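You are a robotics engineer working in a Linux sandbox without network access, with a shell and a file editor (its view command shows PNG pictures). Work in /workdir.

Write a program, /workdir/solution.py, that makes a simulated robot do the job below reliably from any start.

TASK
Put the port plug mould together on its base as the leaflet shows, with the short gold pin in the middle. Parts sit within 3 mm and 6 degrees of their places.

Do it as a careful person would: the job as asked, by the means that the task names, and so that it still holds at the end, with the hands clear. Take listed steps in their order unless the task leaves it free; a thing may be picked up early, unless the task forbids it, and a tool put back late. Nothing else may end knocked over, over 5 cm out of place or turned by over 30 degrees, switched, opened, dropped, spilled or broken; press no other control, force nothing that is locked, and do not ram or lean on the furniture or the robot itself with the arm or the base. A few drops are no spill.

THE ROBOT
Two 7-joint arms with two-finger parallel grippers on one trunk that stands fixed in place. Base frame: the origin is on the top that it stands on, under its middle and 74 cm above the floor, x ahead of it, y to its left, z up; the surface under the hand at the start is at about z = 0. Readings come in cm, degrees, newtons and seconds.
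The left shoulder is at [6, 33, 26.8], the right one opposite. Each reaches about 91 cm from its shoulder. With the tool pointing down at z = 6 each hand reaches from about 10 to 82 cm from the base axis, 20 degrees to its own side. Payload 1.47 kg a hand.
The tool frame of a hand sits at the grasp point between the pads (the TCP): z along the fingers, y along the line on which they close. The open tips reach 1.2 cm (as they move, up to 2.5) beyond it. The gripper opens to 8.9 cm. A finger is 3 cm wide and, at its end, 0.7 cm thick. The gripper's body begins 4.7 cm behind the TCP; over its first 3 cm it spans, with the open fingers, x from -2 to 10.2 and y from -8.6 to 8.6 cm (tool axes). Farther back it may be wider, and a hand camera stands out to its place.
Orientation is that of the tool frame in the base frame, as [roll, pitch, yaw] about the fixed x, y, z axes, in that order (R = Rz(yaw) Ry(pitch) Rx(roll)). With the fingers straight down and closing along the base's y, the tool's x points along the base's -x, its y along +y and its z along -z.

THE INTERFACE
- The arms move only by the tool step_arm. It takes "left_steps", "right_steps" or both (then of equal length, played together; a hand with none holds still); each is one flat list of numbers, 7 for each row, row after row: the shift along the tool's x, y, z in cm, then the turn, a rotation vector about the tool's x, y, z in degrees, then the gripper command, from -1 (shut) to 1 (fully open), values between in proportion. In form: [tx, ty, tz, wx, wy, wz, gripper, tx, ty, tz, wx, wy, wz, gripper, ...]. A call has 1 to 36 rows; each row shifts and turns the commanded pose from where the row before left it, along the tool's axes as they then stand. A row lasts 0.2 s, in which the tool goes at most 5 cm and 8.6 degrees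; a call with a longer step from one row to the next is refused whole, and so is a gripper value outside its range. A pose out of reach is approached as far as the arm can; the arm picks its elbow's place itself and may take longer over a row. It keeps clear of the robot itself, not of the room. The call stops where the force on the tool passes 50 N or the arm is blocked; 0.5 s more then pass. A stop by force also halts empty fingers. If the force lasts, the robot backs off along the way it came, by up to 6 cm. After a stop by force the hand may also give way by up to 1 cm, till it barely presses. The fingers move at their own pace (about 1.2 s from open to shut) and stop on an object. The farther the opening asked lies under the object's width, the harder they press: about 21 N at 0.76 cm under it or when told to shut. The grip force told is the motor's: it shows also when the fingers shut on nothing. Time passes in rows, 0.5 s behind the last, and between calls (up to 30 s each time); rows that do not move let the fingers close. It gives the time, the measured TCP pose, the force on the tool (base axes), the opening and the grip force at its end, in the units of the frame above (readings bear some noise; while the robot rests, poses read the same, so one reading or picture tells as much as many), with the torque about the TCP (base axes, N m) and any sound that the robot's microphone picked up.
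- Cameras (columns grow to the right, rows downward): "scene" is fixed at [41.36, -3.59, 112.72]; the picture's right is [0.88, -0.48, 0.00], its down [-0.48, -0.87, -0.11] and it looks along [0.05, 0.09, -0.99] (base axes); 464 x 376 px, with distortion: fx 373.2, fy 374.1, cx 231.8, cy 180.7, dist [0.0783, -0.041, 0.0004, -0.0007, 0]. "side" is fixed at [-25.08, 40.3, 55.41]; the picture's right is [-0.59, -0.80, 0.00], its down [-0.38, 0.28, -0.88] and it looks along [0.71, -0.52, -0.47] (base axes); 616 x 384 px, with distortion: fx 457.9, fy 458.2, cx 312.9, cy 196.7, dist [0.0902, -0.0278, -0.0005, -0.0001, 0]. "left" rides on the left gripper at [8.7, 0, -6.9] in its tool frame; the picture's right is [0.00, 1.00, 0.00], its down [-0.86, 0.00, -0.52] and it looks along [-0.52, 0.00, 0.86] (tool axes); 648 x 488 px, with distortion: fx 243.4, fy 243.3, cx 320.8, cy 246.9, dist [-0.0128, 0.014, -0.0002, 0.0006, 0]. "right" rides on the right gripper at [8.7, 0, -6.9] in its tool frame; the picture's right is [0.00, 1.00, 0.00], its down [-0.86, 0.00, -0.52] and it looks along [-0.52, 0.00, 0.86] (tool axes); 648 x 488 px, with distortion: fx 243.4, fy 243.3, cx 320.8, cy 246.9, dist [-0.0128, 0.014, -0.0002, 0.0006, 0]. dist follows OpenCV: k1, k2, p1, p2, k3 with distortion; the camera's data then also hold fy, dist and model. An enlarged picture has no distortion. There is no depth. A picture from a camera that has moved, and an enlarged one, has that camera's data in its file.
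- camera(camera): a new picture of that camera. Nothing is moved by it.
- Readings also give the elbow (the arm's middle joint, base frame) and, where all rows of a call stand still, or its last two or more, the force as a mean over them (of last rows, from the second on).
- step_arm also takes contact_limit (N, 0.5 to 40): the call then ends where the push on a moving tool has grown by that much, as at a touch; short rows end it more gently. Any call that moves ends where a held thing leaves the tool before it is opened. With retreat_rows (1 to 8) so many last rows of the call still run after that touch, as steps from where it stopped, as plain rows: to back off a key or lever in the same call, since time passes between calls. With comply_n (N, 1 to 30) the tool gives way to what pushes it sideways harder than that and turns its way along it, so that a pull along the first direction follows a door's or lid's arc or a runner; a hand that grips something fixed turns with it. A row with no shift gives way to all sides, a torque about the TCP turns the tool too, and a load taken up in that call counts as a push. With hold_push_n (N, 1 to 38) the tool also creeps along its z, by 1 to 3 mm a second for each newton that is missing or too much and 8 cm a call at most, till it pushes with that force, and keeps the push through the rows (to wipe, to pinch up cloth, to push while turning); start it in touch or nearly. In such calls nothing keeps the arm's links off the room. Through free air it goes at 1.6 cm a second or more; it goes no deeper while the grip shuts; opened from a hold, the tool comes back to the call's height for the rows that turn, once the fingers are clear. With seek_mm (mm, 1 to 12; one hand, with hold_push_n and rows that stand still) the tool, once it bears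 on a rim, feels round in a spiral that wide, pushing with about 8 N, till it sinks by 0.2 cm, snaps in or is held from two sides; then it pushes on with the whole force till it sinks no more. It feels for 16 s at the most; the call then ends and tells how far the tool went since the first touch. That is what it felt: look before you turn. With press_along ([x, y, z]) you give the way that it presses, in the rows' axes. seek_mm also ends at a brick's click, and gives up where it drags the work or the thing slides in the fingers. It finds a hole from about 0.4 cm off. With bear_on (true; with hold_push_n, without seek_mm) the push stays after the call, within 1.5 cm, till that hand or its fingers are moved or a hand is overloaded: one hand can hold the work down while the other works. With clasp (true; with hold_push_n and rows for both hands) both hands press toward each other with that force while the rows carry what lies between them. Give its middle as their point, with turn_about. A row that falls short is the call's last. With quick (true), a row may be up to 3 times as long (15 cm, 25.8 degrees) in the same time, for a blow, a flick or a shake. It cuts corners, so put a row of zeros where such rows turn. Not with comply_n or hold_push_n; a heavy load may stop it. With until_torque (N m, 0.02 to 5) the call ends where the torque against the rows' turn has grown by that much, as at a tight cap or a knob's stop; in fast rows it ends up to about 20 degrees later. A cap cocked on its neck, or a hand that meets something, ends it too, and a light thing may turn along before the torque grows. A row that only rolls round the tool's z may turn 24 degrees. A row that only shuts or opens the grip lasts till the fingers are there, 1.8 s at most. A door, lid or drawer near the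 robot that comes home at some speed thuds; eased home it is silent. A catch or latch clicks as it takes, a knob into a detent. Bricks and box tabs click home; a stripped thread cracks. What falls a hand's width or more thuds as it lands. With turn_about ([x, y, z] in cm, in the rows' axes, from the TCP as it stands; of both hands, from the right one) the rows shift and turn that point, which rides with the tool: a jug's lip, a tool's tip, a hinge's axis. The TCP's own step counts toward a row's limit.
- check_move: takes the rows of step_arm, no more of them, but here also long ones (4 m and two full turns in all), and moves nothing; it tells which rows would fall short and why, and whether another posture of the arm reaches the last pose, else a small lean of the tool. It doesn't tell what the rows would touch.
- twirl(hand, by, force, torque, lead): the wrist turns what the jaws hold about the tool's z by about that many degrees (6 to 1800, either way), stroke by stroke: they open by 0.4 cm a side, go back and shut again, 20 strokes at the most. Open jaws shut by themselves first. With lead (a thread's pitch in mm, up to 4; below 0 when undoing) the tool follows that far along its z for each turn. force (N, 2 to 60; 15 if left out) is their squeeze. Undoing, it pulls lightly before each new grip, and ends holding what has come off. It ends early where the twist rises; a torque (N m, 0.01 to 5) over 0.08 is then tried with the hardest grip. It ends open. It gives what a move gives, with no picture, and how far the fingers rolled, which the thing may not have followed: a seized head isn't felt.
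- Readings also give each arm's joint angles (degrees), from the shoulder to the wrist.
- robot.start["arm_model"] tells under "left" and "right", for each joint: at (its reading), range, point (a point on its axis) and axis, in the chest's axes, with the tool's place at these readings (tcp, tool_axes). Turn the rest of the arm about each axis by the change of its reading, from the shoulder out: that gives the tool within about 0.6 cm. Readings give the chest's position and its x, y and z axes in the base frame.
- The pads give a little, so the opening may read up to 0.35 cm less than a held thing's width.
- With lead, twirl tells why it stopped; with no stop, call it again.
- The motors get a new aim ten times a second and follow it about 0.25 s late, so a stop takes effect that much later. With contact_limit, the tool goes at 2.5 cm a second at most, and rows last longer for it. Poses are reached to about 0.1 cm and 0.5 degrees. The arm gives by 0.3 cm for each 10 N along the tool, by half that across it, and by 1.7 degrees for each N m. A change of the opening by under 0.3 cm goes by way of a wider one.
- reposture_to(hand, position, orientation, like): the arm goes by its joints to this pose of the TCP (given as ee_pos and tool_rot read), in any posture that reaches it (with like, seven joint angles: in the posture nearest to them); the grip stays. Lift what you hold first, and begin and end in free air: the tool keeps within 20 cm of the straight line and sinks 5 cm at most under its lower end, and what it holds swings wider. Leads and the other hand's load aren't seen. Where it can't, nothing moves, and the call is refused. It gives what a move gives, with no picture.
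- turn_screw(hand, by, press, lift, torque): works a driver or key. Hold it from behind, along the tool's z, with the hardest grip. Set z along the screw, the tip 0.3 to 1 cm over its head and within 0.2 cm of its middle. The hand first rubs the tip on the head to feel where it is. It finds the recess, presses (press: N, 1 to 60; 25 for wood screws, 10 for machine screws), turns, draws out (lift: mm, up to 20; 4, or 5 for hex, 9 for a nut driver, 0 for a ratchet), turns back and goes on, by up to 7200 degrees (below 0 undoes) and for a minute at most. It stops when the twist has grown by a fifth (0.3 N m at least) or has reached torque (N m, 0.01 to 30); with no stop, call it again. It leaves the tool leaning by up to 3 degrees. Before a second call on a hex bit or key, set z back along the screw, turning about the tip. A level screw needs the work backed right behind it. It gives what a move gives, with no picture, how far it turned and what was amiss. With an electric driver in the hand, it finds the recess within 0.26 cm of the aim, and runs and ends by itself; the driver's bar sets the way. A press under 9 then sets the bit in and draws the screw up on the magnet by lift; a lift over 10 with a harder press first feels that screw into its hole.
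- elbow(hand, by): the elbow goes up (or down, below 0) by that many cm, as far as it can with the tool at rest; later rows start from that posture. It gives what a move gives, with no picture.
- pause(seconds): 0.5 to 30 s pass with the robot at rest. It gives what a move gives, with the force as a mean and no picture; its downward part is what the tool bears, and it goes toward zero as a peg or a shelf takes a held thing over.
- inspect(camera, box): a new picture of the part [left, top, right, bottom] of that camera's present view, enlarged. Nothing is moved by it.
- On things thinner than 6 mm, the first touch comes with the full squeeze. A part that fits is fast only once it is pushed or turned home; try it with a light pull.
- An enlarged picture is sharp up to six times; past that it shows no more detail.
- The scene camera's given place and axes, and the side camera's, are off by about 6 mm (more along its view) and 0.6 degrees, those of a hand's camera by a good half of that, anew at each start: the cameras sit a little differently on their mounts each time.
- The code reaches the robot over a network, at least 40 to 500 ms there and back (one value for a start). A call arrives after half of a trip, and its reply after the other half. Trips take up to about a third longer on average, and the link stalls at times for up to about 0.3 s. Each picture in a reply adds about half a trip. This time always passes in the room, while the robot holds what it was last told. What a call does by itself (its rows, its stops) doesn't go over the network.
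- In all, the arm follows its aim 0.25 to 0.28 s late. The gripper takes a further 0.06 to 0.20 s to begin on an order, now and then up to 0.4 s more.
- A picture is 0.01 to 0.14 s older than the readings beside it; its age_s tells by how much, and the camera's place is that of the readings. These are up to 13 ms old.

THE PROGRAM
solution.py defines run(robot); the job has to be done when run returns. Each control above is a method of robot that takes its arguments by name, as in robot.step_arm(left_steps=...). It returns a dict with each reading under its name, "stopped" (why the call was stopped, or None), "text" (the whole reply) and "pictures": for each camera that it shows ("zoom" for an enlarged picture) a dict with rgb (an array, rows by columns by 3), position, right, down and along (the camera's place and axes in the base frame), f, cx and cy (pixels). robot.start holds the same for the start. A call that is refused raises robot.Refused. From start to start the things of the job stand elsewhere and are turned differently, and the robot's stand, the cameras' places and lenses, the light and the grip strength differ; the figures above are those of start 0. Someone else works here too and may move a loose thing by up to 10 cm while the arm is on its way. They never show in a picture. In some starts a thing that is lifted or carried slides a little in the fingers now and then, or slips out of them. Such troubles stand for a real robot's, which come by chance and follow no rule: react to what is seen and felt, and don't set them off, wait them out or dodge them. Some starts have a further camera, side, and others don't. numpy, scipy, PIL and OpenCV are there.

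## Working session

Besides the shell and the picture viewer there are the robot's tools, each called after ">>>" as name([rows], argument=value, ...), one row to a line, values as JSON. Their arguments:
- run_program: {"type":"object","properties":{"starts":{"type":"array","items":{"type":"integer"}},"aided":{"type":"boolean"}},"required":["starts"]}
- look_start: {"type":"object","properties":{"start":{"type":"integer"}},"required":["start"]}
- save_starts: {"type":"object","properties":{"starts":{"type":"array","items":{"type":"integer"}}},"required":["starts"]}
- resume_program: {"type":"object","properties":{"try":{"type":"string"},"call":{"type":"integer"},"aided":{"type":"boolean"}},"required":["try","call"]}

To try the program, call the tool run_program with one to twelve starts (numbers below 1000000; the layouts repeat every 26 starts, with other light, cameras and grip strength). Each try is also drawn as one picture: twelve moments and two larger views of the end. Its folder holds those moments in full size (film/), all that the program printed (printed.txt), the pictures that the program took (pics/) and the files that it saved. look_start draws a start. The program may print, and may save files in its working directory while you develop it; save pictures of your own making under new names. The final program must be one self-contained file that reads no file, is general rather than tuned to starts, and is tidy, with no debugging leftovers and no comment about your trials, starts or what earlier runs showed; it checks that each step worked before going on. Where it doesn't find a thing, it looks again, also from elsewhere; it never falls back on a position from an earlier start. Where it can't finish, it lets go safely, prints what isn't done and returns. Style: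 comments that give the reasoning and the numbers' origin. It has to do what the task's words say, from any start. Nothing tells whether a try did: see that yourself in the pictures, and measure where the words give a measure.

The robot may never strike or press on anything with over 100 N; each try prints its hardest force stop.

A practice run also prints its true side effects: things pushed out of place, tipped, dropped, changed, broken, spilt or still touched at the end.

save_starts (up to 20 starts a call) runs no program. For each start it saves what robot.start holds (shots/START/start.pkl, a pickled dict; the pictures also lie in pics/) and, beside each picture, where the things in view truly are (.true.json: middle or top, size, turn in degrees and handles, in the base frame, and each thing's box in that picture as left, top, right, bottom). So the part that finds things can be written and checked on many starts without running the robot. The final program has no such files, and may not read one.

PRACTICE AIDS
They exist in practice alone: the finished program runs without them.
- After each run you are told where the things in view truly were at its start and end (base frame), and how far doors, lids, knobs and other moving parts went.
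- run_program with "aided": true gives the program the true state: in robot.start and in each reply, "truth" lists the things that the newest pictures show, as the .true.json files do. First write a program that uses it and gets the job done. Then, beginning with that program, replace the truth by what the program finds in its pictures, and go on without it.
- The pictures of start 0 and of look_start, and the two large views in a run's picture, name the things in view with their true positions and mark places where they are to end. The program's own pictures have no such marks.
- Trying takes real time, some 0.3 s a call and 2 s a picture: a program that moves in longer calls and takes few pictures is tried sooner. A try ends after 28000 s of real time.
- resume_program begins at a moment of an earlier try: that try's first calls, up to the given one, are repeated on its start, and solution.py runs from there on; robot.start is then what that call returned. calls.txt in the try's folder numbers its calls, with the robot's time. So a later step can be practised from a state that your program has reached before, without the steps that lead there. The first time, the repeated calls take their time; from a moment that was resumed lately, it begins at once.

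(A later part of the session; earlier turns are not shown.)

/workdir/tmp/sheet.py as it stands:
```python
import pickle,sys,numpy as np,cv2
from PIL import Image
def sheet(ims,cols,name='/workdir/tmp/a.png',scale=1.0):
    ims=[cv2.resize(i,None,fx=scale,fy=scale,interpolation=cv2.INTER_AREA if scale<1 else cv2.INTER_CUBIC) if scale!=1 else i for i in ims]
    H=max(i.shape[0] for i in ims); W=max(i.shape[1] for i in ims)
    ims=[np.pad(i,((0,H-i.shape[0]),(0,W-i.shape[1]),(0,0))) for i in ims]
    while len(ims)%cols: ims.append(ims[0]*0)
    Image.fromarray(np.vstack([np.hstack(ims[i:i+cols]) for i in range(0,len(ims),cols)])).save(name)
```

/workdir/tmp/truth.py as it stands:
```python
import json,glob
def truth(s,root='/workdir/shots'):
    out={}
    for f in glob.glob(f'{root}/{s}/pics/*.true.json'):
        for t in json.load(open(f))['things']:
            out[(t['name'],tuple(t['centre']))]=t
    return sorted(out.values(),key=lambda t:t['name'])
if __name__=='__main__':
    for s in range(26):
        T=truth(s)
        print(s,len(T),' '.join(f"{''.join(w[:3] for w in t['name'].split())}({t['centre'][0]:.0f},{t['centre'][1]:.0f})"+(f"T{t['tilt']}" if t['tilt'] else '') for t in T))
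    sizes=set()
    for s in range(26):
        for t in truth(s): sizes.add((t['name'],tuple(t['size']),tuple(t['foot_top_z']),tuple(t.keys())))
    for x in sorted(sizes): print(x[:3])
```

```bash
cd /workdir; cat src/60_scene.py src/65_choose.py
```

```text
# ---------------------------------------------------------------------------
# Knowing where everything is, and getting about in it
# ---------------------------------------------------------------------------

# Upper arm upright, hand high and turned a little inward: clear of the wall and of the other arm's work.
PARKED = np.array([15.0, 0, 0, 55, 0, 115, 0])
# The most telling colours and the largest things first, so that their likes aren't taken for smaller ones.
LOOSE_KINDS = (RACK, CAVITY, COVER, RETAINER, CORE, EJECTOR, SPACER, RING, BUSH, INSERT, SPRING)
PINS = (GOLD_PIN, STEEL_PIN)


class Scene:
    def __init__(self, robot):
        self.rig = Rig(robot)
        self.chance = np.random.default_rng(0)
        self.base = Part(BASE, None)
        self.room = []
        self.loose, self.placed = [], []
        self.hand = None                 # the one at work; the other is parked
        self.held = self.hold = None     # the part in it, and how it sits there
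        self.last_seen = {}              # where each kind of part last went missing
        self.fallen = set()              # the kinds of which a part may be lying on its side

    @property
    def table(self):
        """The base's pose, with y toward the wall."""
        return self.base.pose

    def things(self, *but):
        return [thing for thing in [self.base] + self.placed + self.loose if thing not in but]

    def forget(self, *parts):
        self.loose = [part for part in self.loose if part not in parts]

    def rebase(self, pose):
        """Takes a new measure of the base; what has been placed on it goes along."""
        change = pose @ inverse(self.table)
        for part in [self.base] + self.placed:
            part.pose = change @ part.pose

    # -- getting about ------------------------------------------------------

    def space(self, hand, *but, other_parked=False):
        other = HANDS[hand == "left"]
        body = self.rig.body(other)
        if other_parked:
            chain = self.rig.chains[other]
            body = [Thing(Shape(balls=np.column_stack([chain.balls(PARKED[None])[0], chain.radii]))),
                    Thing(gripper(FULL_OPENING), chain.tools(PARKED[None])[0])]
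        return Space(self.rig.chains[hand], self.table, self.room, body, self.things(*but))

    def travel(self, hand, posture):
        """Takes the arm to a posture by a checked way, with the other arm parked."""
        if posture is not PARKED:
            self.park(HANDS[hand == "left"])
            self.hand = hand
        shape = gripper(self.rig.width(hand))
        if self.held and hand == self.hand:
            shape = self.hold.laden(shape)
        route = self.space(hand).route(self.rig.posture(hand), posture, shape, self.chance)
        if route is None:
            self.rig.chains[hand].refuse(posture)
            raise Setback(f"no way for the {hand} arm")
        for via in route:
            stop = self.rig.swing(hand, via)
            if stop:
                raise Setback(stop)

    def park(self, hand):
        if length(self.rig.tool(hand)[:3, 3] - self.rig.chains[hand].tools(PARKED[None])[0, :3, 3]) > 3:
            self.travel(hand, PARKED)

    def aim_camera(self, hand, point, distance, stances):
        """Brings the hand's camera to look at the point, from the best of the stances (heading, tilt).

        At heading 0 the camera is on the hand's far side. Gives whether one of them could be reached.
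        """
        rig = self.rig
        away = point - rig.chains[hand].shoulder
        tools = []
        for heading, tilt in stances:
            tool = turn("z", math.degrees(math.atan2(away[1], away[0])) + 180 + heading) @ DOWN @ turn("y", tilt)
            lens = tool @ rig.lenses[hand]
            tools.append(shift(*(point - distance * lens[:3, 2] - lens[:3, 3])) @ tool)
        tools, shape = np.array(tools), gripper(rig.width(hand))
        space = self.space(hand, other_parked=True)
        tools = tools[space.hand_gaps(tools, shape, 2) > 0]
        options = space.postures(tools, shape, rig.posture(hand))
        try:
            if options:
                self.travel(hand, options[0][2])
        except Setback:
            return False
        return bool(options)

    # -- the fixed things ---------------------------------------------------

    def find_room(self):
        """Finds the base and the leaflet; the wall and the table's edges follow from them."""
        rig = self.rig
        views = rig.first
        for attempt in range(3):
            found = [(settle(BASE, pose, view), camera) for camera, view in views.items()
                     for pose in spots(BASE, np.eye(4), view, (10, -50), (90, 50), 3)]
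            # The hand cameras are nearer and better placed than the fixed ones, so they come first.
            found = [(f.share + (camera in HANDS), f.pose) for f, camera in found if f.share > 0.6 and f.count > 180]
            base = max(found, key=lambda f: f[0])[1] if found else None
            leaflet = None if base is None else find_leaflet(base, [views[c] for c in views if c != "side"])
            if leaflet is not None:
                self.base.pose = base if (inverse(base) @ leaflet)[1, 3] > 0 else base @ turn("z", 180)
                self.room = [Thing(LEAFLET, leaflet @ LEAFLET_STANCE), Thing(LEAFLET_FOOT, leaflet), Thing(MAST)]
                rig.screens = self.room
                return
            # Nothing is known of the room yet, but straight up is free, and gives a wider view.
            for hand in HANDS:
                rig.line(hand, shift(z=6) @ rig.aims[hand])
            views = {camera: rig.look(camera) for camera in views}
        raise Setback("the base and the leaflet are not to be seen")

    def calibrate(self, hand):
        """Finds how the hand's camera really sits, from the base seen from all round.

        Turning the hand shows the camera's offset; leaning it and changing the distance show its tilt.
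        """
        rig, views = self.rig, []
        self.park(HANDS[hand == "left"])
        rig.open(hand, FULL_OPENING)
        base = Thing(BASE.shape, self.base.resting())
        for heading, tilt, distance in ((-110, 0, 27), (-55, -25, 36), (0, 0, 25), (0, 20, 38), (55, -25, 26), (110, 0, 34)):
            stances = [(heading + change, tilt) for change in (0, -20, 20)]
            if self.aim_camera(hand, moved(self.table, (0, 0, 4)), distance, stances):
                views.append(rig.look_at(hand, base))
        for reach in (1.0, 0.2):
            found = fit(base, views, freedom(xy=1, z=0.05, yaw=2), self.loose + self.placed, reach, mount=rig.mounts[hand])
            base.pose = found.pose
        if len(views) < 3 or found.share < 0.55:
            rig.mounts[hand][:] = np.eye(4)
            raise Setback(f"the {hand} camera could not be calibrated")
        self.rebase(base.pose)

    # -- the loose things ---------------------------------------------------

    def missing(self):
        """The kinds of which some part is not accounted for."""
        known = [part.kind for part in self.loose + self.placed + [self.held] if part]
        wanted = [RACK] + [step.kind for step in STEPS]
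        return [kind for kind in LOOSE_KINDS + PINS if known.count(kind) < wanted.count(kind)]

    def on_table(self, place):
        local = moved(inverse(self.table), place)[..., :2]
        return (local > TABLE_LOW).all(-1) & (local < TABLE_HIGH).all(-1)

    def overlaps(self, part, depth=0.4):
        middle = (0, 0, part.kind.height / 2)
        points = moved(part.pose, np.vstack([part.shape.skin(), middle]))
        return any(thing.distance(points).min() < -depth for thing in self.things(part) + self.room)

    def bears_out(self, part, found, view):
        """Whether the view shows the part there. True fits have 0.7 and more of their edges, false ones under 0.5."""
        return found.share > 0.6 and found.count > 20 and colour_share(part, view, self.things(part)) > 0.35

    def spot_parts(self, camera, wide=None):
        """Looks for the missing parts from where the camera is: the whole view first, then each likely spot closely."""
        if self.missing():
            wide = wide or self.rig.look(camera)
        for kind in self.missing():
            # Pins stand in the rack only.
            for rest in kind.rests[kind in PINS:1 + (kind in self.fallen)]:
                self.spot_kind(camera, wide, kind, rest)
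        self.spot_pins(camera)

    def spot_kind(self, camera, wide, kind, rest):
        corners = moved(self.table, grid(*zip(TABLE_LOW, TABLE_HIGH), [0]))[:, :2]
        for rough in spots(kind, rest, wide, corners.min(0), corners.max(0), 12):
            middle = np.append(Part(kind, rough).middle[:2], 0.3)
            if kind not in self.missing():
                return
            if not self.on_table(middle) or any(t.distance(middle[None])[0] < 0.3 for t in self.things() + self.room):
                continue
            view = self.rig.look_at(camera, Thing(kind.shape, rough), border=3)
            if view is not None:
                # A small patch of colour tells little of a part's heading.
                swing = 15 if kind.radius > 4 else 180 if kind.round else 90
                found = settle(kind, rough, view, self.things(), swing=swing)
                part = Part(kind, found.pose)
                if self.bears_out(part, found, view) and not self.overlaps(part):
                    self.loose.append(part)

    def spot_pins(self, camera):
        rack = next((part for part in self.loose if part.kind is RACK), None)
        if rack is None or not set(PINS) & set(self.missing()) or not self.refit(camera, rack):
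            return
        for x, y in RACK_HOLES:
            pose = rack.pose @ shift(x, y, RACK_FLOOR)
            if any(length(part.pose[:3, 3] - pose[:3, 3]) < 1 for part in self.loose):
                continue
            view = self.rig.look_at(camera, Thing(STEEL_PIN.shape, pose))
            for kind in PINS:
                if view is not None and kind in self.missing():
                    found = settle(kind, pose, view, self.things(), radius=0.4)
                    part = Part(kind, found.pose, RACK_FLOOR)
                    if self.bears_out(part, found, view):
                        self.loose.append(part)
                        break

    def refit(self, camera, part):
        """Looks closely at a loose part. Gives whether it is there, or None if it is hidden; if gone, it is forgotten."""
        others = self.things(part)
        view = self.rig.look_at(camera, part)
        if view is None or len(outline(part, view, others)[0]) <= 20:
            return None
        found = settle(part.kind, part.resting(), view, others, radius=0.8, swing=3)
        if found.share > 0.55:
            part.pose = found.pose
            return True
        self.last_seen[part.kind] = part.middle
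        self.forget(part, *[pin for pin in self.loose if part.kind is RACK and pin.foot == RACK_FLOOR])
        return False

    def check_round(self, hand, place):
        """Makes sure that the parts round a place are still where they were; one may have been moved by 10 cm."""
        wide = self.rig.look(hand)
        for part in list(self.loose):
            others = self.things(part)
            if part.distance(place[None])[0] < 20 and len(outline(part, wide, others)[0]) > 20:
                found = fit(part, [wide], freedom(xy=0.2, yaw=1), others)
                if not self.bears_out(Part(part.kind, found.pose), found, wide):
                    self.refit(hand, part)
        known = len(self.loose)
        self.spot_parts(hand, wide)
        for part in self.loose[known:]:
            if part.distance(place[None])[0] < 15:
                raise Setback(f"the {part.kind.name} has turned up in a new place")

    def survey(self, kind=None):
        """Looks over the table, from one place after another, till every part is found, or one of this kind.

        The search for one kind begins where it went missing, and goes round a second time from nearer by.
        """
        # Over the table's middle and its ends, then round the mast, which hides much.
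        stations = [*moved(self.table, [(0, 5, 0), (30, 0, 0), (-30, 0, 0), (40, 20, 0), (-40, 20, 0), (40, -20, 0),
                                        (-40, -20, 0)]), *np.array([(8, 0, 0), (0, 12, 0), (0, -12, 0)])]
        rounds = [(48, (-25, -10)), (34, (10, 25))][:2 if kind else 1]
        plan = list(itertools.product(rounds, stations))
        if kind in self.last_seen:
            place = self.last_seen[kind] * (1, 1, 0)
            plan = [(way, place) for way in rounds[::-1]] + sorted(plan, key=lambda p: (-p[0][0], length(p[1] - place)))
        for (distance, tilts), point in plan:
            if any(part.kind is kind for part in self.loose) or not self.missing():
                return
            stances = list(itertools.product(range(-120, 121, 30), tilts))
            if any(self.aim_camera(hand, point, distance, stances) for hand in sorted(HANDS, key=lambda h: h != self.hand)):
                self.spot_parts(self.hand)


# ---------------------------------------------------------------------------
# Choosing how to get a part to its seat
# ---------------------------------------------------------------------------

class Move:
    """What to do next with a part. After the visit up it is seated, or set down by the visit down, or drawn along a way."""

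    def __init__(self, part, up, down=None, way=None, cost=0.0):
        self.part, self.up, self.down, self.way, self.cost = part, up, down, way, cost


class Planner(Scene):
    def visit(self, hand, part, poses, hold, **options):
        space = self.space(hand, part, other_parked=True)
        return best_visit(space, hand, self.rig.posture(hand), poses, hold, **options)

    def seat_visit(self, hand, step, hold):
        """The way to set a part on its seat from that hold, or None."""
        # Only the bush and the ring stand clear of pins and pillars; all else is held from the long sides.
        yaws = range(0, 360, 30 if step.kind in (BUSH, RING) else 180)
        seats = [self.table @ flat(step.x, 0, yaw, step.foot) for yaw in yaws]
        return self.visit(hand, None, seats, hold, margin=0.05, plays=(0.4,), plumb=True)

    def free_places(self, hand, part):
        """A few new places for the part, well apart, with room for the fingers, and handy for this arm."""
        room = max(part.kind.radius, part.kind.height / 2) + 3
        spans = [np.arange(low + room + 5, high - room - 5, 2) for low, high in zip(TABLE_LOW, TABLE_HIGH)]
        places = moved(self.table, grid(*spans, [0.2]))
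        feet = [Thing(Shape(rods=[(*chain.shoulder[:2], 12, 0, 30)])) for chain in self.rig.chains.values()]
        gaps = np.min([thing.distance(places) for thing in self.things(part)]
                      + [thing.distance(places) - 4 for thing in self.room + feet], 0) - room
        # The arm is most at ease about 48 cm from its shoulder; the nearer the base, the shorter the carry.
        costs = (np.abs(length(places[:, :2] - self.rig.chains[hand].shoulder[:2]) - 48)
                 + 0.3 * length(places - self.table[:3, 3]) - 2 * np.minimum(gaps, 4))
        chosen = [part.middle[:2]]
        for place in places[gaps > 0][np.argsort(costs[gaps > 0]), :2]:
            if len(chosen) <= 5 and length(place - chosen).min() > 10:
                chosen.append(place)
        return chosen[1:]

    def table_visit(self, hand, step, part, hold, moves=1):
        """The way to set the part down from that hold, where so many more moves can seat it; or None."""
        rest = part.kind.rests[moves - 1]
        # A part that is to lie must also point the right way, so its headings are tried in turn.
        headings = np.arange(0, 360, 20).reshape(1 if moves == 1 else 9, -1)
        for place, yaws in itertools.product(self.free_places(hand, part), headings):
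            visit = self.visit(hand, part, [flat(*place, yaw) @ rest for yaw in yaws], hold)
            if visit and self.plan(step, part, moves, visit.pose):
                return visit
        return None

    def plan(self, step, part, moves, pose=None, chance=None):
        """The first of so many moves that end with the part on its seat, or None.

        pose is where an earlier move would leave the part; with chance, any posture may take it up.
        """
        resting = part if pose is None else Part(part.kind, pose)
        for rank, group in enumerate(holds(resting)):
            options = []
            for hold, hand in itertools.product(group, HANDS):
                up = self.visit(hand, part, resting.twins(), hold, chance=chance)
                down = up and (self.seat_visit(hand, step, hold) if moves == 1
                               else self.table_visit(hand, step, part, hold, moves - 1))
                if down:
                    # A change of hands takes a little longer.
                    cost = 3 * rank + up.cost + down.cost + (hand != self.hand)
                    options.append(Move(part, up, down if moves > 1 else None, cost=cost))
            if options:
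                return min(options, key=lambda move: move.cost)
        return None

    def drag_ways(self, step, part):
        """A few free shifts along the table after which the part can be taken up."""
        pose, ways = part.resting(), []
        inward = math.degrees(math.atan2(*(self.table - pose)[1::-1, 3]))
        skin, others = moved(pose, part.shape.skin()), self.things(part) + self.room
        for distance, aside in itertools.product((6, 10, 14, 19), (0, 25, -25, 50, -50, 75, -75, 100, -100)):
            way = moved(turn("z", inward + aside), (distance, 0, 0))
            swept = np.vstack([skin + way * share for share in spaced(0, 1, 1 / distance)])
            gaps = np.min([thing.distance(swept) for thing in others], 0)
            # The way must keep 0.6 cm from all else, or as much as the part has now.
            if len(ways) < 5 and gaps.min() > min(0.6, gaps[:len(skin)].min() - 0.1) and self.on_table(swept).all():
                # One cm short must do as well, since the part lags a little.
                if any(self.plan(step, part, moves, shift(*way * (1 - 1 / distance)) @ pose) for moves in (1, 2)):
                    ways.append(way)
        return ways

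    def plan_drag(self, step, part, chance):
        """A move that draws a flat part, by pressing on its top, to where it can be taken up; or None."""
        ways = self.drag_ways(step, part) if len(part.kind.rests) == 1 else []
        # The tips may press anywhere along a plate, the nearer its middle the better.
        end = max(part.shape.corners()[:, 0].max() - 2.5, 0)
        for along, tilt, hand in itertools.product(dict.fromkeys((0, end, -end)), (0, 25, -25, 45, 60), HANDS):
            hold, space = pressing_hold(part.kind, tilt), self.space(hand, part, other_parked=True)
            poses, shape = [part.resting() @ flat(along, 0, yaw) for yaw in range(0, 360, 15)], gripper(hold.width)
            while poses and ways:
                visit = best_visit(space, hand, self.rig.posture(hand), poses, hold, plays=(0,), chance=chance)
                if visit is None:
                    break
                tool = hold.tool(visit.pose)
                low = space.follow(visit.posture, [shift(*visit.knee) @ tool, tool], shape)
                for way in ways if low is not None else ():
                    line = np.array([shift(*(way * share)) @ tool for share in spaced(0, 1, 0.1)])
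                    if space.hand_gaps(line, shape, 0.25).min() > 0 and space.follow(low, line[2::2], shape) is not None:
                        return Move(part, visit, way=way)
                poses = [pose for pose in poses if not np.array_equal(pose, visit.pose)]
        return None

    def best_move(self, step, parts, chance):
        """The fewest moves come first; a lying part may need a third, to be turned round before it is stood up."""
        for moves in (1, 2, 3):
            options = [self.plan(step, part, moves, chance=chance) for part in parts if moves < 3 or not part.upright]
            if any(options):
                return min(filter(None, options), key=lambda move: move.cost)
        return next(filter(None, (self.plan_drag(step, part, chance) for part in parts)), None)

    def choose(self, step):
        """The next move toward this step: with one of its parts, or else with a neighbour that is in the way."""
        parts = [part for part in self.loose if part.kind is step.kind]
        near = sorted(((min(other.distance(part.middle[None])[0] for part in parts), i, other)
                       for i, other in enumerate(self.loose) if other.kind not in (step.kind, RACK, *PINS)))
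        for chance in (None, self.chance):
            move = self.best_move(step, parts, chance)
            for gap, _, other in near[:3]:
                if move is None and gap < 18:
                    self.forget(other)
                    helps = self.best_move(step, parts, chance)
                    self.loose.append(other)
                    move = helps and self.plan(next(later for later in STEPS if later.kind is other.kind), other, 2)
            if move:
                return move
        raise Setback(f"no way to take up the {step.kind.name}")
```

```bash
cd /workdir; cat src/70_hands.py src/80_job.py
```

```text
# ---------------------------------------------------------------------------
# Handling: taking a part up, setting it down, drawing it along, and seating it
# ---------------------------------------------------------------------------

TOUCH = 4                # N: well over the force readings' noise of about 1 N
# Where to try a part that has landed on a rim. The bores leave 0.5 mm all round, and the hand scatters by as much.
TAPS = [moved(turn("z", 137.5 * n), (0.04 * math.sqrt(n), 0, 0)) for n in range(14)]


class Handler(Planner):
    def __init__(self, robot):
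        super().__init__(robot)
        self.below = None    # while the hand is down on a visit: that visit, and the tool pose at its end

    def move(self, goal):
        """A move through what should be free air, which ends at a touch."""
        stop = self.rig.line(self.hand, goal, contact_limit=TOUCH)
        if stop:
            raise Setback(stop)
        self.rig.sample(self.hand)

    def back_out(self):
        """Leaves a visit by the way that was checked for it."""
        if self.below:
            (visit, end), self.below = self.below, None
            rig, hand = self.rig, self.hand
            rise = end[2, 3] + visit.knee[2] - rig.aims[hand][2, 3]
            stop = rise > 0.1 and rig.line(hand, shift(z=rise) @ rig.aims[hand], pace=0.5)
            if not stop and rise > -0.5 and length(rig.aims[hand][:2, 3] - end[:2, 3]) > 1:
                stop = rig.line(hand, shift(*visit.knee) @ end)
            stop = stop or rig.line(hand, shift(*visit.high) @ end)
            if stop:
                self.below = visit, end
                raise Setback(stop)

    def come_down(self, part, visit):
        """Brings the open hand to the knee over a loose part, looking again on the way. Gives the tool pose below."""
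        rig, hand = self.rig, visit.hand
        # The visit's pose may be one of the part's twins, or a spot on its top.
        twin = inverse(part.resting()) @ visit.pose
        self.park(HANDS[hand == "left"])
        rig.open(hand, visit.opening)
        self.travel(hand, visit.posture)
        self.check_round(hand, part.middle)
        for at_knee in (False, True):
            if part not in self.loose or self.refit(hand, part) is False:
                raise Setback(f"the {part.kind.name} is not where it was")
            self.below = visit, visit.hold.tool(part.pose @ twin)
            if not at_knee:
                self.move(shift(*visit.knee) @ self.below[1])
        return self.below[1]

    def take(self, part, visit):
        rig, hand = self.rig, visit.hand
        end = self.come_down(part, visit)
        self.move(end)
        self.forget(part)
        part.pose = end @ visit.hold.pose
        view = rig.look_at(hand, part)
        found = fit(part, [view], freedom(xy=0.1, yaw=0.5), self.things())
        self.held, self.hold = part, Hold(part.kind, inverse(rig.tool(hand)) @ found.pose, visit.hold.width)
        # The pads bring the part to their middle.
        self.hold.pose[1, 3] = 0
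        rig.open(hand, 0)
        log('gripped', part.kind.name, rig.width(hand), rig.now[hand + '_gripper_force'], self.hold.pose[:3,3]-visit.hold.pose[:3,3])
        self.check_grip()
        self.below = visit, rig.aims[hand]
        self.back_out()
        self.see_held()

    def check_grip(self):
        if self.held and abs(self.rig.width(self.hand) - self.hold.width) > 0.4:
            raise Setback(f"the {self.held.kind.name} is not in the fingers")

    def see_held(self):
        """Measures how the part sits in the fingers."""
        self.check_grip()
        rig, part, hold = self.rig, self.held, self.hold
        view = rig.look_at(self.hand, Thing(part.shape, rig.tool(self.hand) @ hold.pose))
        tool = rig.tool(self.hand)
        part.pose = tool @ hold.pose
        found = fit_held(part, view, tool, self.things())
        log('hold', (inverse(tool) @ found.pose - hold.pose)[:3, 3], twist(inverse(tool) @ found.pose @ inverse(hold.pose)), f'{found.share:.2f}', 'SLID' if found.share < 0.55 or length((found.pose - part.pose)[:3, 3]) > 0.12 else '')
        part.pose, hold.pose = found.pose, inverse(tool) @ found.pose

    def let_go(self, opening):
        self.held.pose = self.rig.tool(self.hand) @ self.hold.pose
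        self.last_seen[self.held.kind] = self.held.middle
        self.held = None
        self.rig.open(self.hand, opening)
        self.below = self.below[0], self.rig.tool(self.hand)
        self.back_out()

    def set_down(self, visit):
        """Sets the held part on the table."""
        rig, hand, part = self.rig, self.hand, self.held
        self.travel(hand, visit.posture)
        self.see_held()
        self.check_round(hand, visit.pose[:3, 3])
        self.below = visit, self.hold.tool(visit.pose)
        self.move(shift(*visit.knee) @ self.below[1])
        self.see_held()
        self.move(shift(z=0.5) @ self.hold.tool(visit.pose))
        # The table takes the part's weight first, so a light push shows that it is down.
        rig.line(hand, shift(z=-1) @ rig.aims[hand], pace=0.15, contact_limit=TOUCH)
        self.check_grip()
        self.let_go(visit.opening)
        part.foot = 0.0
        self.loose.append(part)
        if self.refit(hand, part) is False:
            self.fallen.add(part.kind)

    def drag(self, part, visit, way):
        """Presses on a flat part and draws it along. The finger tips hold much better than the table, at 0.35."""
        rig, hand = self.rig, visit.hand
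        end = self.come_down(part, visit)
        self.move(shift(z=0.3) @ end)
        rig.line(hand, shift(z=-1.2) @ rig.aims[hand], pace=0.15, contact_limit=TOUCH)
        start, down = rig.tool(hand), (-rig.aims[hand][2, :3]).tolist()
        rig.line(hand, shift(*way) @ rig.aims[hand], pace=0.4, hold_push_n=7, press_along=down)
        part.pose = shift(*(rig.tool(hand) - start)[:2, 3]) @ part.pose
        # The push has left the arm's own aim under the hand, and only a free hand shows where it is.
        rig.line(hand, shift(z=1.2) @ rig.aims[hand], pace=0.5)
        rig.sample(hand)
        self.back_out()
        if self.refit(hand, part) is False:
            self.spot_parts(hand)

    def host_of(self, step):
        return next(part for part in [self.base] + self.placed if part.kind is step.host)

    def see_mould(self, host):
        """Measures the base and the host anew, since each posture has its own small error. Gives the picture."""
        view = self.rig.look_at(self.hand, host)
        for thing in dict.fromkeys((self.base, host)) if view else ():
            others = self.things(thing) + [self.held] * bool(self.held)
            found = fit(thing, [view], freedom(xy=0.1, z=0.03, yaw=0.3), others)
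            if found.share > 0.6 and found.count > 20:
                if thing is self.base:
                    self.rebase(found.pose)
                thing.pose = found.pose
        return view

    def line_up(self, step, visit):
        """The tool pose that has the held part on its seat, from new pictures of both."""
        host = self.host_of(step)
        self.see_held()
        self.see_mould(host)
        seat = moved(host.pose, (step.x, 0, step.foot - host.foot))
        # The visit says which way round; the planned ways are multiples of 30 degrees.
        yaw = yaw_of(host.pose) + 30 * round(yaw_of(inverse(self.table) @ visit.pose) / 30)
        end = self.hold.tool(flat(*seat[:2], yaw, seat[2]))
        self.below = visit, end
        return end

    def seat(self, step, visit):
        """Lines the held part up over its seat, from high up and again from nearby, and sets it there."""
        planned = moved(self.hold.tool(visit.pose), (0, 0, -10))
        self.travel(self.hand, visit.posture)
        for rise in (1.2, 0.3):
            end = self.line_up(step, visit)
            # A part that has only slid down leaves the hand more room; one that has swung shifts the hand's body.
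            if length((moved(end, (0, 0, -10)) - planned)[:2]) > 0.6:
                raise Setback(f"the {step.kind.name} has swung, so the hand's way must be checked again")
            self.move(shift(z=step.entry - step.foot + rise) @ end)
        self.push_home(step, visit, end)
        self.let_go(visit.opening)

    def push_home(self, step, visit, end):
        """Lowers the part till it bears on its seat. Where it catches, it is lifted a little and tried again."""
        rig, hand = self.rig, self.hand
        tare, depth, is_pin = rig.felt(hand), step.entry - step.foot, step.kind in PINS

        def lower(aim, height, pace, limit):
            """Gives how high over its seat the part stays, and the aim that a push from the side asks for, if any."""
            stop = rig.line(hand, shift(z=height) @ aim, pace=pace, contact_limit=limit)
            push = (rig.felt(hand) - tare)[:2]
            self.check_grip()
            off = (rig.tool(hand) - end)[:3, 3]
            log('lowered', step.kind.name, _p(inverse(self.table) @ rig.tool(hand) @ self.hold.pose), 'off', off[:2], f'left {off[2]:.2f} of {depth:.1f}', bool(stop), rig.now[hand + '_force'] - tare)
            return off[2], [shift(*off[:2] + 0.04 * push / length(push)) @ end] if length(push) > 1.5 else []

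        # At the entry it may meet a rim or a loose pin's tip, so the push is light.
        aim = end
        for tap in TAPS:
            left, asked = lower(aim, max(depth - 0.5, -0.25), 0.2, TOUCH if is_pin else 7)
            if left < depth - 0.22:
                break
            if is_pin and 0 < left - depth < 0.3:
                self.correct_depth(left - depth)
            rig.line(hand, shift(z=0.3) @ rig.aims[hand])
            end = self.line_up(step, visit)
            aim = next(iter(asked), shift(*tap) @ end)
            rig.line(hand, shift(z=depth + 0.3) @ aim)
        else:
            raise Setback(f"the {step.kind.name} doesn't go in")
        # A pin's head is home by now. Other parts only rub from here on, or catch 0.8 cm or more over their seats.
        aim = next(iter(asked), aim)
        for tap in TAPS[1:9]:
            if is_pin:
                return
            left, asked = lower(aim, -0.25, 0.5, 12)
            if left < 0.35:
                return
            rig.line(hand, shift(z=0.3) @ rig.aims[hand])
            aim = next(iter(asked), shift(*tap) @ end)
            rig.line(hand, shift(z=left + 0.3) @ aim)
        raise Setback(f"the {step.kind.name} doesn't go home")

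    def correct_depth(self, lower):
        """Touch has shown the held part to hang lower than thought: it is that much farther along the line of sight."""
        foot = self.hold.pose[:3, 3]
        sight = foot - (self.rig.lenses[self.hand] @ self.rig.mounts[self.hand])[:3, 3]
        self.hold.pose = shift(*sight * lower / -(sight @ self.hold.pose[:3, 2])) @ self.hold.pose

    def check_seat(self, step):
        """Whether the hand's camera shows the part on its seat; if so, it counts as placed."""
        host = self.host_of(step)
        view = self.see_mould(host)
        if view is None:
            return False
        part = Part(step.kind, host.pose @ shift(step.x, 0, step.foot - host.foot), step.foot)
        found = fit(part, [view], freedom(xy=0.1, z=0.03 * step.kind.radius, yaw=0 if step.kind.round else 1), self.things())
        log('seated', part.kind.name, (inverse(part.pose) @ found.pose)[:3, 3], found.share, found.count, colour_share(Part(part.kind, found.pose), view, self.things()))
        if found.share < 0.55 or length(found.pose[:3, 3] - part.pose[:3, 3]) > 0.25:
            return False
        part.pose = found.pose
        self.placed.append(part)
        return True


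# ---------------------------------------------------------------------------
# The job
# ---------------------------------------------------------------------------

class Job(Handler):
    def __init__(self, robot):
        super().__init__(robot)
        self.near_seat = False    # whether a part has left the fingers where it may have come onto its seat
        self.tries = 0            # to seat the part from its present hold
        self.searches = 0

    def prepare(self):
        self.find_room()
        # The arm farther from the wall has more room, so it comes last and stays for the survey.
        for hand in sorted(HANDS, key=lambda hand: -moved(inverse(self.table), self.rig.chains[hand].shoulder)[1]):
            self.calibrate(hand)
        self.survey()

    def advance(self, step):
        """Does the next thing toward this step. Gives whether the step is done."""
        if self.held:
            visit = self.held.kind is step.kind and self.tries < 3 and self.seat_visit(self.hand, step, self.hold)
            if not visit:
                self.put_away()
                return False
            self.tries += 1
            self.seat(step, visit)
            self.near_seat = True
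        if self.near_seat:
            self.near_seat = False
            return self.seek_on_mould(step)
        self.survey(step.kind)
        if not any(part.kind is step.kind for part in self.loose):
            self.searches += 1
            raise (Setback if self.searches % 2 else Stuck)(f"the {step.kind.name} is not to be found")
        move, self.tries = self.choose(step), 0
        log('=== MOVE', move.part.kind.name, move.up.hand, _p(move.part.pose), 'tool', _p(move.up.hold.tool(move.up.pose)), 'drag' if move.way is not None else 'put' if move.down else 'seat')
        if move.way is not None:
            self.drag(move.part, move.up, move.way)
        else:
            self.take(move.part, move.up)
            if move.down:
                self.set_down(self.visit(self.hand, None, [move.down.pose], self.hold) or move.down)
        return False

    def put_away(self):
        """Sets the held part down, to be taken afresh."""
        step = next(step for step in STEPS if step.kind is self.held.kind)
        for moves in range(1, len(self.held.kind.rests) + 1):
            visit = self.table_visit(self.hand, step, self.held, self.hold, moves)
            if visit:
                return self.set_down(visit)
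        raise Setback(f"no place to set the {self.held.kind.name} down")

    def seek_on_mould(self, step):
        """Whether the part is on its seat, as seen from where the hand is or else from both long sides."""
        if self.check_seat(step):
            return True
        seat = moved(self.table, (step.x, 0, step.foot))
        for headings in (range(-120, 0, 30), range(30, 121, 30)):
            if self.aim_camera(self.hand, seat, 25, [(heading, 0) for heading in headings]) and self.check_seat(step):
                return True
        self.fallen.add(step.kind)
        return False

    def recover(self):
        """After a setback: takes note of a part that has left the fingers, and gets the hand clear."""
        self.rig.rest()
        try:
            self.check_grip()
        except Setback:
            part, self.held = self.held, None
            place = self.rig.tool(self.hand)[:3, 3]
            self.last_seen[part.kind] = place
            self.fallen.add(part.kind)
            self.near_seat = length(place[:2] - self.table[:2, 3]) < 10
            # Shut fingers might still catch on it.
            self.rig.open(self.hand, self.below[0].opening if self.below else FULL_OPENING)
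        self.back_out()

    def do(self, step):
        """A step takes two to six actions; the rest of the rounds are for setbacks."""
        reasons = ["it takes too many moves"]
        for _ in range(24):
            try:
                if self.advance(step):
                    return
            except Setback as setback:
                reasons.append(str(setback))
                log('SETBACK', setback); print('setback', step.kind.name, str(setback)[:100])
                for _ in range(2):
                    with contextlib.suppress(Setback):
                        self.recover()
                        break
                if reasons.count(reasons[-1]) > 5:
                    break
        raise Stuck(reasons[-1])

    def finish(self):
        """Leaves the hands empty and clear."""
        for action in (self.recover, lambda: self.held and self.put_away(), *[functools.partial(self.park, hand) for hand in HANDS]):
            with contextlib.suppress(Setback):
                action()


def run(robot):
    job = Job(robot)
    try:
        job.prepare()
        for step in STEPS:
            job.do(step)
    except (Setback, Stuck) as setback:
        print(f"Stopped: {setback}. Not fitted: {', '.join(step.kind.name for step in STEPS[len(job.placed):])}.")
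    else:
        print("The mould is put together.")
    if job.hand:
        job.finish()
```

```bash
cd /workdir; cat tmp/ev.sh; for r in 015_start27 015_start28 015_start29 015_start33 015_start36; do echo "== $r"; grep -n -B6 -A1 "REFUSED" runs/$r/log.txt | grep -v "^.*fit " | cut -c1-330 | tail -8; tail -3 runs/$r/calls.txt | cut -c1-600; done
```

```text
#!/bin/bash
# events of a run
grep -E "=== MOVE|SETBACK|gripped|SLID|lowered|seated|REFUSED|reply|NOTE" /workdir/runs/$1/log.txt | sed 's/ c[0-9]*\]/]/' | cut -c1-${2:-190}
== 015_start27
303-[249 t319 c36] gripped retainer plate 5.59 27.2 [-0.05  0.   -0.01]
304-[250 t320 c36] rows r n4  (4.37,13.39,4.60 yaw164.0 lean45.0) off [-0.01  0.02 -0.1 ] [ 0.34 -0.1   0.02] F [-0.3, 0.1, -0.2] w 5.59 q [  72   21    3  129   64   50 -140] 
305-[251 t322 c36] rows r n9  (4.30,13.40,17.33 yaw164.1 lean45.0) off [-0.08  0.03 -0.05] [ 0.34 -0.1   0.12] F [0.0, -0.2, -2.1] w 5.59 q [  71    4    3  129   54   60 -124] 
307-[253 t324 c36] hold [ 0.   -0.   -0.01] [-0.08 -0.09  0.21] 1.00 
308-[254 t325 c36] swing r x1 (45.46,15.22,46.24 yaw137.1 lean60.3) off [ 0.06 -0.1   0.06] q [  53   -4   -5  109   50   25 -108] dq [ 9  0 -8  0  0  0  0] F [0.3, 0.3, -1.4] w 5.59 
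309:[255 t325 c36] REFUSED reposture_to it found no way there; nothing moved
252 323.5 s pause
253 323.6 s inspect
254 325.2 s reposture_to
== 015_start28
589-[389 t443 c37] hold [-0.02 -0.01 -0.01] [-0.   -0.25  0.01] 0.89 
590:[390 t443 c37] REFUSED reposture_to it found no way there; nothing moved
387 441.5 s step_arm
388 442.6 s pause
389 442.8 s inspect
== 015_start29
678-[537 t724 c38] rows l n1  (78.74,17.44,2.91 yaw-135.3 lean30.0) off [-0.04 -0.01  0.06] [-0.06 -0.06  0.06] F [0.4, -0.1, -0.7] w 5.6 q [ 19  62  -1  61 -35  48 -95] 
679-[537 t724 c38] gripped cavity plate 5.6 27.8 [-0.03  0.    0.08]
680-[538 t726 c38] rows l n7  (78.77,17.45,5.90 yaw-135.3 lean29.9) off [-0.01  0.    0.03] [-0.07  0.07  0.11] F [0.3, -0.4, -4.6] w 5.6 q [ 19  59  -1  61 -34  51 -97] 
681-[539 t728 c38] rows l n8  (78.80,17.44,17.39 yaw-135.3 lean29.9) off [ 0.02 -0.01  0.04] [-0.13  0.01  0.06] F [0.0, 0.0, -3.1] w 5.6 q [  18   51    1   57  -32   62 -103] 
683-[541 t730 c38] hold [-0.02  0.03  0.02] [-0.06 -0.02 -0.03] 0.98 
684:[542 t730 c38] REFUSED reposture_to it found no way there; nothing moved
539 728.5 s step_arm
540 729.6 s pause
541 729.8 s inspect
== 015_start33
369-[264 t281 c29] rows l n4  (14.14,3.27,4.70 yaw114.1 lean45.1) off [-0.01  0.05 -0.03] [0.02 0.2  0.12] F [-0.3, -0.5, -0.9] w 5.62 q [   5   69   76  117  -42   99 -132] 
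370-[265 t284 c29] rows l n9  (14.15,3.31,17.39 yaw114.1 lean45.1) off [ 0.    0.09 -0.02] [0.02 0.2  0.12] F [-0.3, -0.2, -0.4] w 5.62 q [   1   61   91  113  -30  110 -131] 
372-[267 t285 c29] hold [-0.01  0.02  0.01] [-0.01 -0.07 -0.04] 0.99 
373-[268 t288 c29] swing l x1 (37.04,-5.07,30.61 yaw-143.9 lean5.2) off [ 0.06 -0.05 -0.01] q [-13  13  73  98 -16  82 -81] dq [ 1  0 -2  0  0  0  0] F [0.5, -0.1, -1.6] w 5.62 
374-[269 t291 c29] swing l x1 (25.15,-7.32,19.71 yaw-107.1 lean25.0) off [0.05 0.01 0.01] q [ 62 -16   4 148 -14  24 -27] dq [-1  0  1  0  1  0 -1] F [-0.2, 0.1, -1.7] w 5.62 
375:[270 t291 c29] REFUSED reposture_to it found no way there; nothing moved
267 284.8 s inspect
268 288.0 s reposture_to
269 290.6 s reposture_to
== 015_start36
314-[230 t326 c21] rows l n1  (81.79,7.11,2.83 yaw-20.9 lean29.8) off [-0.03  0.04 -0.04] [-0.02  0.18 -0.07] F [1.2, 0.8, -0.7] w 5.57 q [19 66  0 60  2 25 -4] 
315-[230 t326 c21] gripped retainer plate 5.57 23.8 [ 0.07  0.   -0.02]
316-[231 t328 c21] rows l n4  (81.75,7.09,4.62 yaw-20.9 lean29.7) off [-0.07  0.02 -0.07] [ 0.09  0.24 -0.02] F [-0.6, 0.1, -0.6] w 5.57 q [19 64  0 61  2 26 -4] 
317-[232 t331 c21] rows l n9  (81.72,7.06,17.27 yaw-20.9 lean29.9) off [-0.1  -0.01 -0.1 ] [-0.06  0.09 -0.07] F [-0.6, 0.5, -0.8] w 5.57 q [19 53  0 59  2 38 -3] 
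319-[234 t332 c21] hold [-0.    0.02  0.01] [ 0.01  0.34 -0.01] 0.96 
320:[236 t335 c21] REFUSED reposture_to it found no way there; nothing moved
233 331.8 s pause
234 332.1 s inspect
235 334.9 s reposture_to
```

```bash
cd /workdir; cat dev/lib.py dev/fake.py tmp/t25.py; grep -c REFUSED runs/*/log.txt | grep -v ":0"
```

```text
import glob,sys,pickle,time,os
sys.path.insert(0,'/workdir/tmp')
from PIL import Image
for _f in sorted(glob.glob('/workdir/src/[1-8]*.py')): exec(compile(open(_f).read(),_f,'exec'))
from truth import truth
from sheet import sheet
np.set_printoptions(precision=3,suppress=True,linewidth=170)
def draw(view,things,others=(),im=None,scale=1):
    if im is None: im=cv2.resize(view.rgb,None,fx=scale,fy=scale,interpolation=cv2.INTER_CUBIC)
    for t in things:
        P,uv,n=outline(t,view,[o for o in others if o is not t])
        if not len(P): continue
        g,f=nearest_edges(view,uv,n,2)
        for p,o in zip((uv+0.5)*scale-0.5,f&(abs(g)<1.2)): cv2.circle(im,(int(p[0]*16),int(p[1]*16)),14,(0,255,0) if o else (255,0,255),-1,cv2.LINE_AA,4)
    return im
def fit_dims(make,dims,free,pose,views,loose,others=(),reach=0.15,rounds=6,per_view=False):
    """alternate pose fit and linear dims fit (joint GN with numeric jacobian)"""
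    dims=dict(dims); poses=[pose.copy() for v in views]
    for it in range(rounds):
        R=[];G=[];W=[]; nv=len(views); nd=len(free)
        for k,v in enumerate(views):
            pose=poses[k]; sh=make(**dims); eye=moved(inverse(pose),v.eye); L,_=sh.edges(eye); A=moved(pose,L)
            P,uv,n=outline(Thing(sh,pose),v,others)
            idx=np.array([np.argmin(length(A-p)) for p in P])
            w=max(2,reach*v.zoom_at(pose[:3,3])*0.6**it); g,f=nearest_edges(v,uv,n,w)
            pull=np.einsum('ni,nij->nj',n,v.flow(P)); row=np.zeros((len(P),nd+6*nv))
            for j,name in enumerate(free):
                for e in (1e-4,-1e-4):
                    d=dict(dims); d[name]+=e; L2=make(**d).edges(eye)[0]
                    if len(L2)==len(L): break
                row[:,j]=(pull*((moved(pose,L2)-A)[idx]/e)).sum(1)
            kk=k if per_view else 0
            row[:,nd+6*kk:nd+6*kk+6]=np.hstack([pull,cross(P-pose[:3,3],pull)])
            R.append(row[f]);G.append(g[f]);W.append(np.full(f.sum(),max(.5,w/4)))
        R=np.vstack(R);G=np.concatenate(G);W=np.concatenate(W); st=np.r_[np.full(nd,1/0.3**2),np.tile(1/loose**2,nv)]; x=np.zeros(len(st))
        for _ in range(8):
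            w=R.T/(W**2+(G-R@x)**2); x=np.linalg.solve(w@R+np.diag(st),w@G)
        for j,name in enumerate(free): dims[name]+=x[j]
        for k in range(nv):
            kk=k if per_view else 0; poses[k]=nudged(poses[k],x[nd+6*kk:nd+6*kk+6],poses[k][:3,3])
    print(make.__name__,{k:round(float(dims[k]),3) for k in free},'mad',np.median(abs(G-R@x)).round(2),'at',poses[0][:3,3],round(yaw_of(poses[0]),2))
    return dims,poses
def body(d,chains,r=None,own=None):
    r=r or d; out=[Thing(MAST)]
    for h in HANDS:
        q=np.array([r[h+'_joint angles']]); T=frame(Rotation.from_euler('xyz',r[h+'_tool_rot'],degrees=True).as_matrix(),r[h+'_ee_pos'])
        out.append(Thing(Shape(balls=np.c_[chains[h].balls(q)[0],chains[h].radii])))
        out.append(Thing((fingers_and_nose if h==own else gripper)(r[h+'_gripper_width']),T))
    return out
def start_views(s):
    d=pickle.load(open(f'/workdir/shots/{s}/start.pkl','rb')); C={h:Chain(d,h) for h in HANDS}
    return d,C,{c:View(p,np.eye(4),body(d,C,own=c)) for c,p in d['pictures'].items()}
PAL=np.array([(170,130,90),(30,30,30),(128,128,128),(240,240,240),(0,80,255),(0,160,0),(255,0,0),(255,255,0),(255,110,0)],np.uint8)
NAMES={'cavity plate':CAVITY,'core insert':INSERT,'core plate':CORE,'cover plate':COVER,'ejector pin':STEEL_PIN,'ejector plate':EJECTOR,'locating ring':RING,'retainer plate':RETAINER,'return spring':SPRING,'spacer block':SPACER,'sprue bush':BUSH,'sprue puller':GOLD_PIN}
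def true_parts(T):
    return [Part(NAMES[t['name']],flat(*t['centre'][:2],t['yaw'],t['foot_top_z'][0])) for t in T if t['name'] in NAMES]
import json
class Run:
    """views of a debug run, by call number"""
        s.path=path=glob.glob(f'/workdir/runs/{path}*')[0]; n=int(path.split('start')[1])
        s.start=pickle.load(open(f'/workdir/shots/{n%26}/start.pkl','rb')); s.chains={h:Chain(s.start,h) for h in HANDS}
        pics=[f for f in sorted(glob.glob(path+'/pics/*.png'),key=lambda f:int(os.path.basename(f).split('_')[0])) if not os.path.basename(f).startswith('000_')]
        pk=sorted(glob.glob(path+'/fits/*.pkl')); s.pics={int(os.path.basename(p)[:4]):f for p,f in zip(pk,pics)}
        s.first={c:View(s.picture(f'{path}/pics/000_{c}.png'),np.eye(4),[]) for c in ('left','right','scene')}
    def picture(s,f):
        d=json.load(open(f[:-3]+'json')); d['rgb']=np.array(Image.open(f).convert('RGB')); return d
    def view(s,n):
        cam,r,mount=pickle.load(open(f'{s.path}/fits/{n:04d}.pkl','rb'))[:3]
        d=pickle.load(open(f'{s.path}/fits/{n:04d}.pkl','rb'))
        v=View(s.picture(s.pics[n]),mount,body(s.start,s.chains,r,cam),s.first[cam].wood[:2],d[3] if len(d)>3 else None); v.r=r; v.cam=cam; v.mount=mount
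        v.tool=frame(Rotation.from_euler('xyz',r[cam+'_tool_rot'],degrees=True).as_matrix(),r[cam+'_ee_pos']) if cam in HANDS else None
        return v
exec(open('/workdir/dev/lib.py').read())
B=pickle.load(open('/workdir/tmp/bases.pkl','rb')); Lf=pickle.load(open('/workdir/tmp/leaf.pkl','rb'))
class FakeRobot:
    def __init__(s,n): s.start=pickle.load(open(f'/workdir/shots/{n}/start.pkl','rb'))
def fake(n,cls=None):
    s=(cls or Planner)(FakeRobot(n))
    s.base.pose=B[n] if (inverse(B[n])@Lf[n])[1,3]>0 else B[n]@turn('z',180)
    lp=flat(*Lf[n][:2,3],yaw_of(Lf[n])); s.room=[Thing(LEAFLET,lp@LEAFLET_STANCE),Thing(LEAFLET_FOOT,lp),Thing(MAST)]
    s.loose=true_parts(truth(n)); pins=[p for p in s.loose if p.kind in PINS]; P=np.array([p.pose[:2,3] for p in pins])
    for p in pins: p.foot=2.6
    g=[p for p in pins if p.kind is GOLD_PIN][0]; o=[p for p in pins if p is not g]
    d=o[0].pose[:2,3]-g.pose[:2,3]; d/=length(d); V=s.rig.first.values()
    cands=[Part(RACK,flat(*(P.mean(0)+k*d),math.degrees(math.atan2(d[1],d[0])))) for k in (-2.25,-.75,.75,2.25)]
    cands=[c for c in cands if all(min(length(moved(c.pose,(x,0,0))[:2]-p) for x,_ in RACK_HOLES)<0.5 for p in P)]
    rack=max(cands,key=lambda c:sum(np.nansum(v.coloured(moved(c.pose,grid([-8,-7,7,8],[-1.5,1.5],[4])),('white','grey'))-.5) for v in V))
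    s.loose.append(rack)
    for h in HANDS: put(s,h,PARKED)
    return s
def put(s,h,q):
    T=s.rig.chains[h].tools(q[None])[0]; s.rig.now=dict(s.rig.now); s.rig.now[h+'_joint angles']=q; s.rig.now[h+'_ee_pos']=T[:3,3]; s.rig.now[h+'_tool_rot']=Rotation.from_matrix(T[:3,:3]).as_euler('xyz',degrees=True)
def tilt_of(v): return round(180-lean_of(v.hold.tool(v.pose)))
exec(open('/workdir/dev/fake.py').read())
def play(s,steps=STEPS):
    txt=''
    for step in steps:
        if not [p for p in s.loose if p.kind is step.kind]: txt+=f' [no {step.kind.name}]'
        else:
          for k in range(6):
            t1=time.time()
            try: m=s.choose(step)
            except Setback: part=[p for p in s.loose if p.kind is step.kind][0]; s.forget(part); txt+=f' <{step.kind.name}({part.pose[0,3]:.0f},{part.pose[1,3]:.0f},{wrapped(yaw_of(part.pose),180):.0f}) NONE>'; break
            part,up=m.part,m.up; h=up.hand; what='drag' if m.way is not None else 'put' if m.down else 'seat'
            if what!='seat' or tilt_of(up)>15: txt+=f' <{what} {part.kind.name}({part.pose[0,3]:.0f},{part.pose[1,3]:.0f}) {h[0]} t{tilt_of(up)} {time.time()-t1:.0f}s>'
            if s.hand and h!=s.hand:
                if s.space(s.hand).route(s.rig.posture(s.hand),PARKED,gripper(8.8),s.chance) is None: txt+=' NOPARK'
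                put(s,s.hand,PARKED)
            s.hand=h; t1=time.time()
            r1=s.space(h).route(s.rig.posture(h),up.posture,gripper(up.opening),s.chance); put(s,h,up.posture); r2=[]
            if what=='drag': part.pose=shift(*m.way)@part.pose
            else:
                s.forget(part); down=m.down or s.seat_visit(h,step,up.hold)
                r2=s.space(h).route(up.posture,down.posture,up.hold.laden(gripper(up.hold.width)),s.chance); put(s,h,down.posture)
                if m.down: s.loose.append(Part(part.kind,down.pose))
            if r1 is None or r2 is None: txt+=f' NOROUTE {step.kind.name} {r1 is None} {r2 is None}'
            elif len(r1)+len(r2)>5 or time.time()-t1>3: txt+=f' route {step.kind.name} {len(r1)} {len(r2)} {time.time()-t1:.0f}s'
            if what=='seat': break
        s.placed.append(Part(step.kind,s.table@shift(step.x,0,step.foot),step.foot))
    return txt
if __name__=='__main__':
  for n in map(int,sys.argv[1:]):
    t=time.time(); print(n,play(fake(n)),round(time.time()-t),flush=True)
runs/011_start0/log.txt:1
runs/014_start10/log.txt:3
runs/015_start27/log.txt:1
runs/015_start28/log.txt:1
runs/015_start29/log.txt:1
runs/015_start33/log.txt:1
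runs/015_start36/log.txt:1
```

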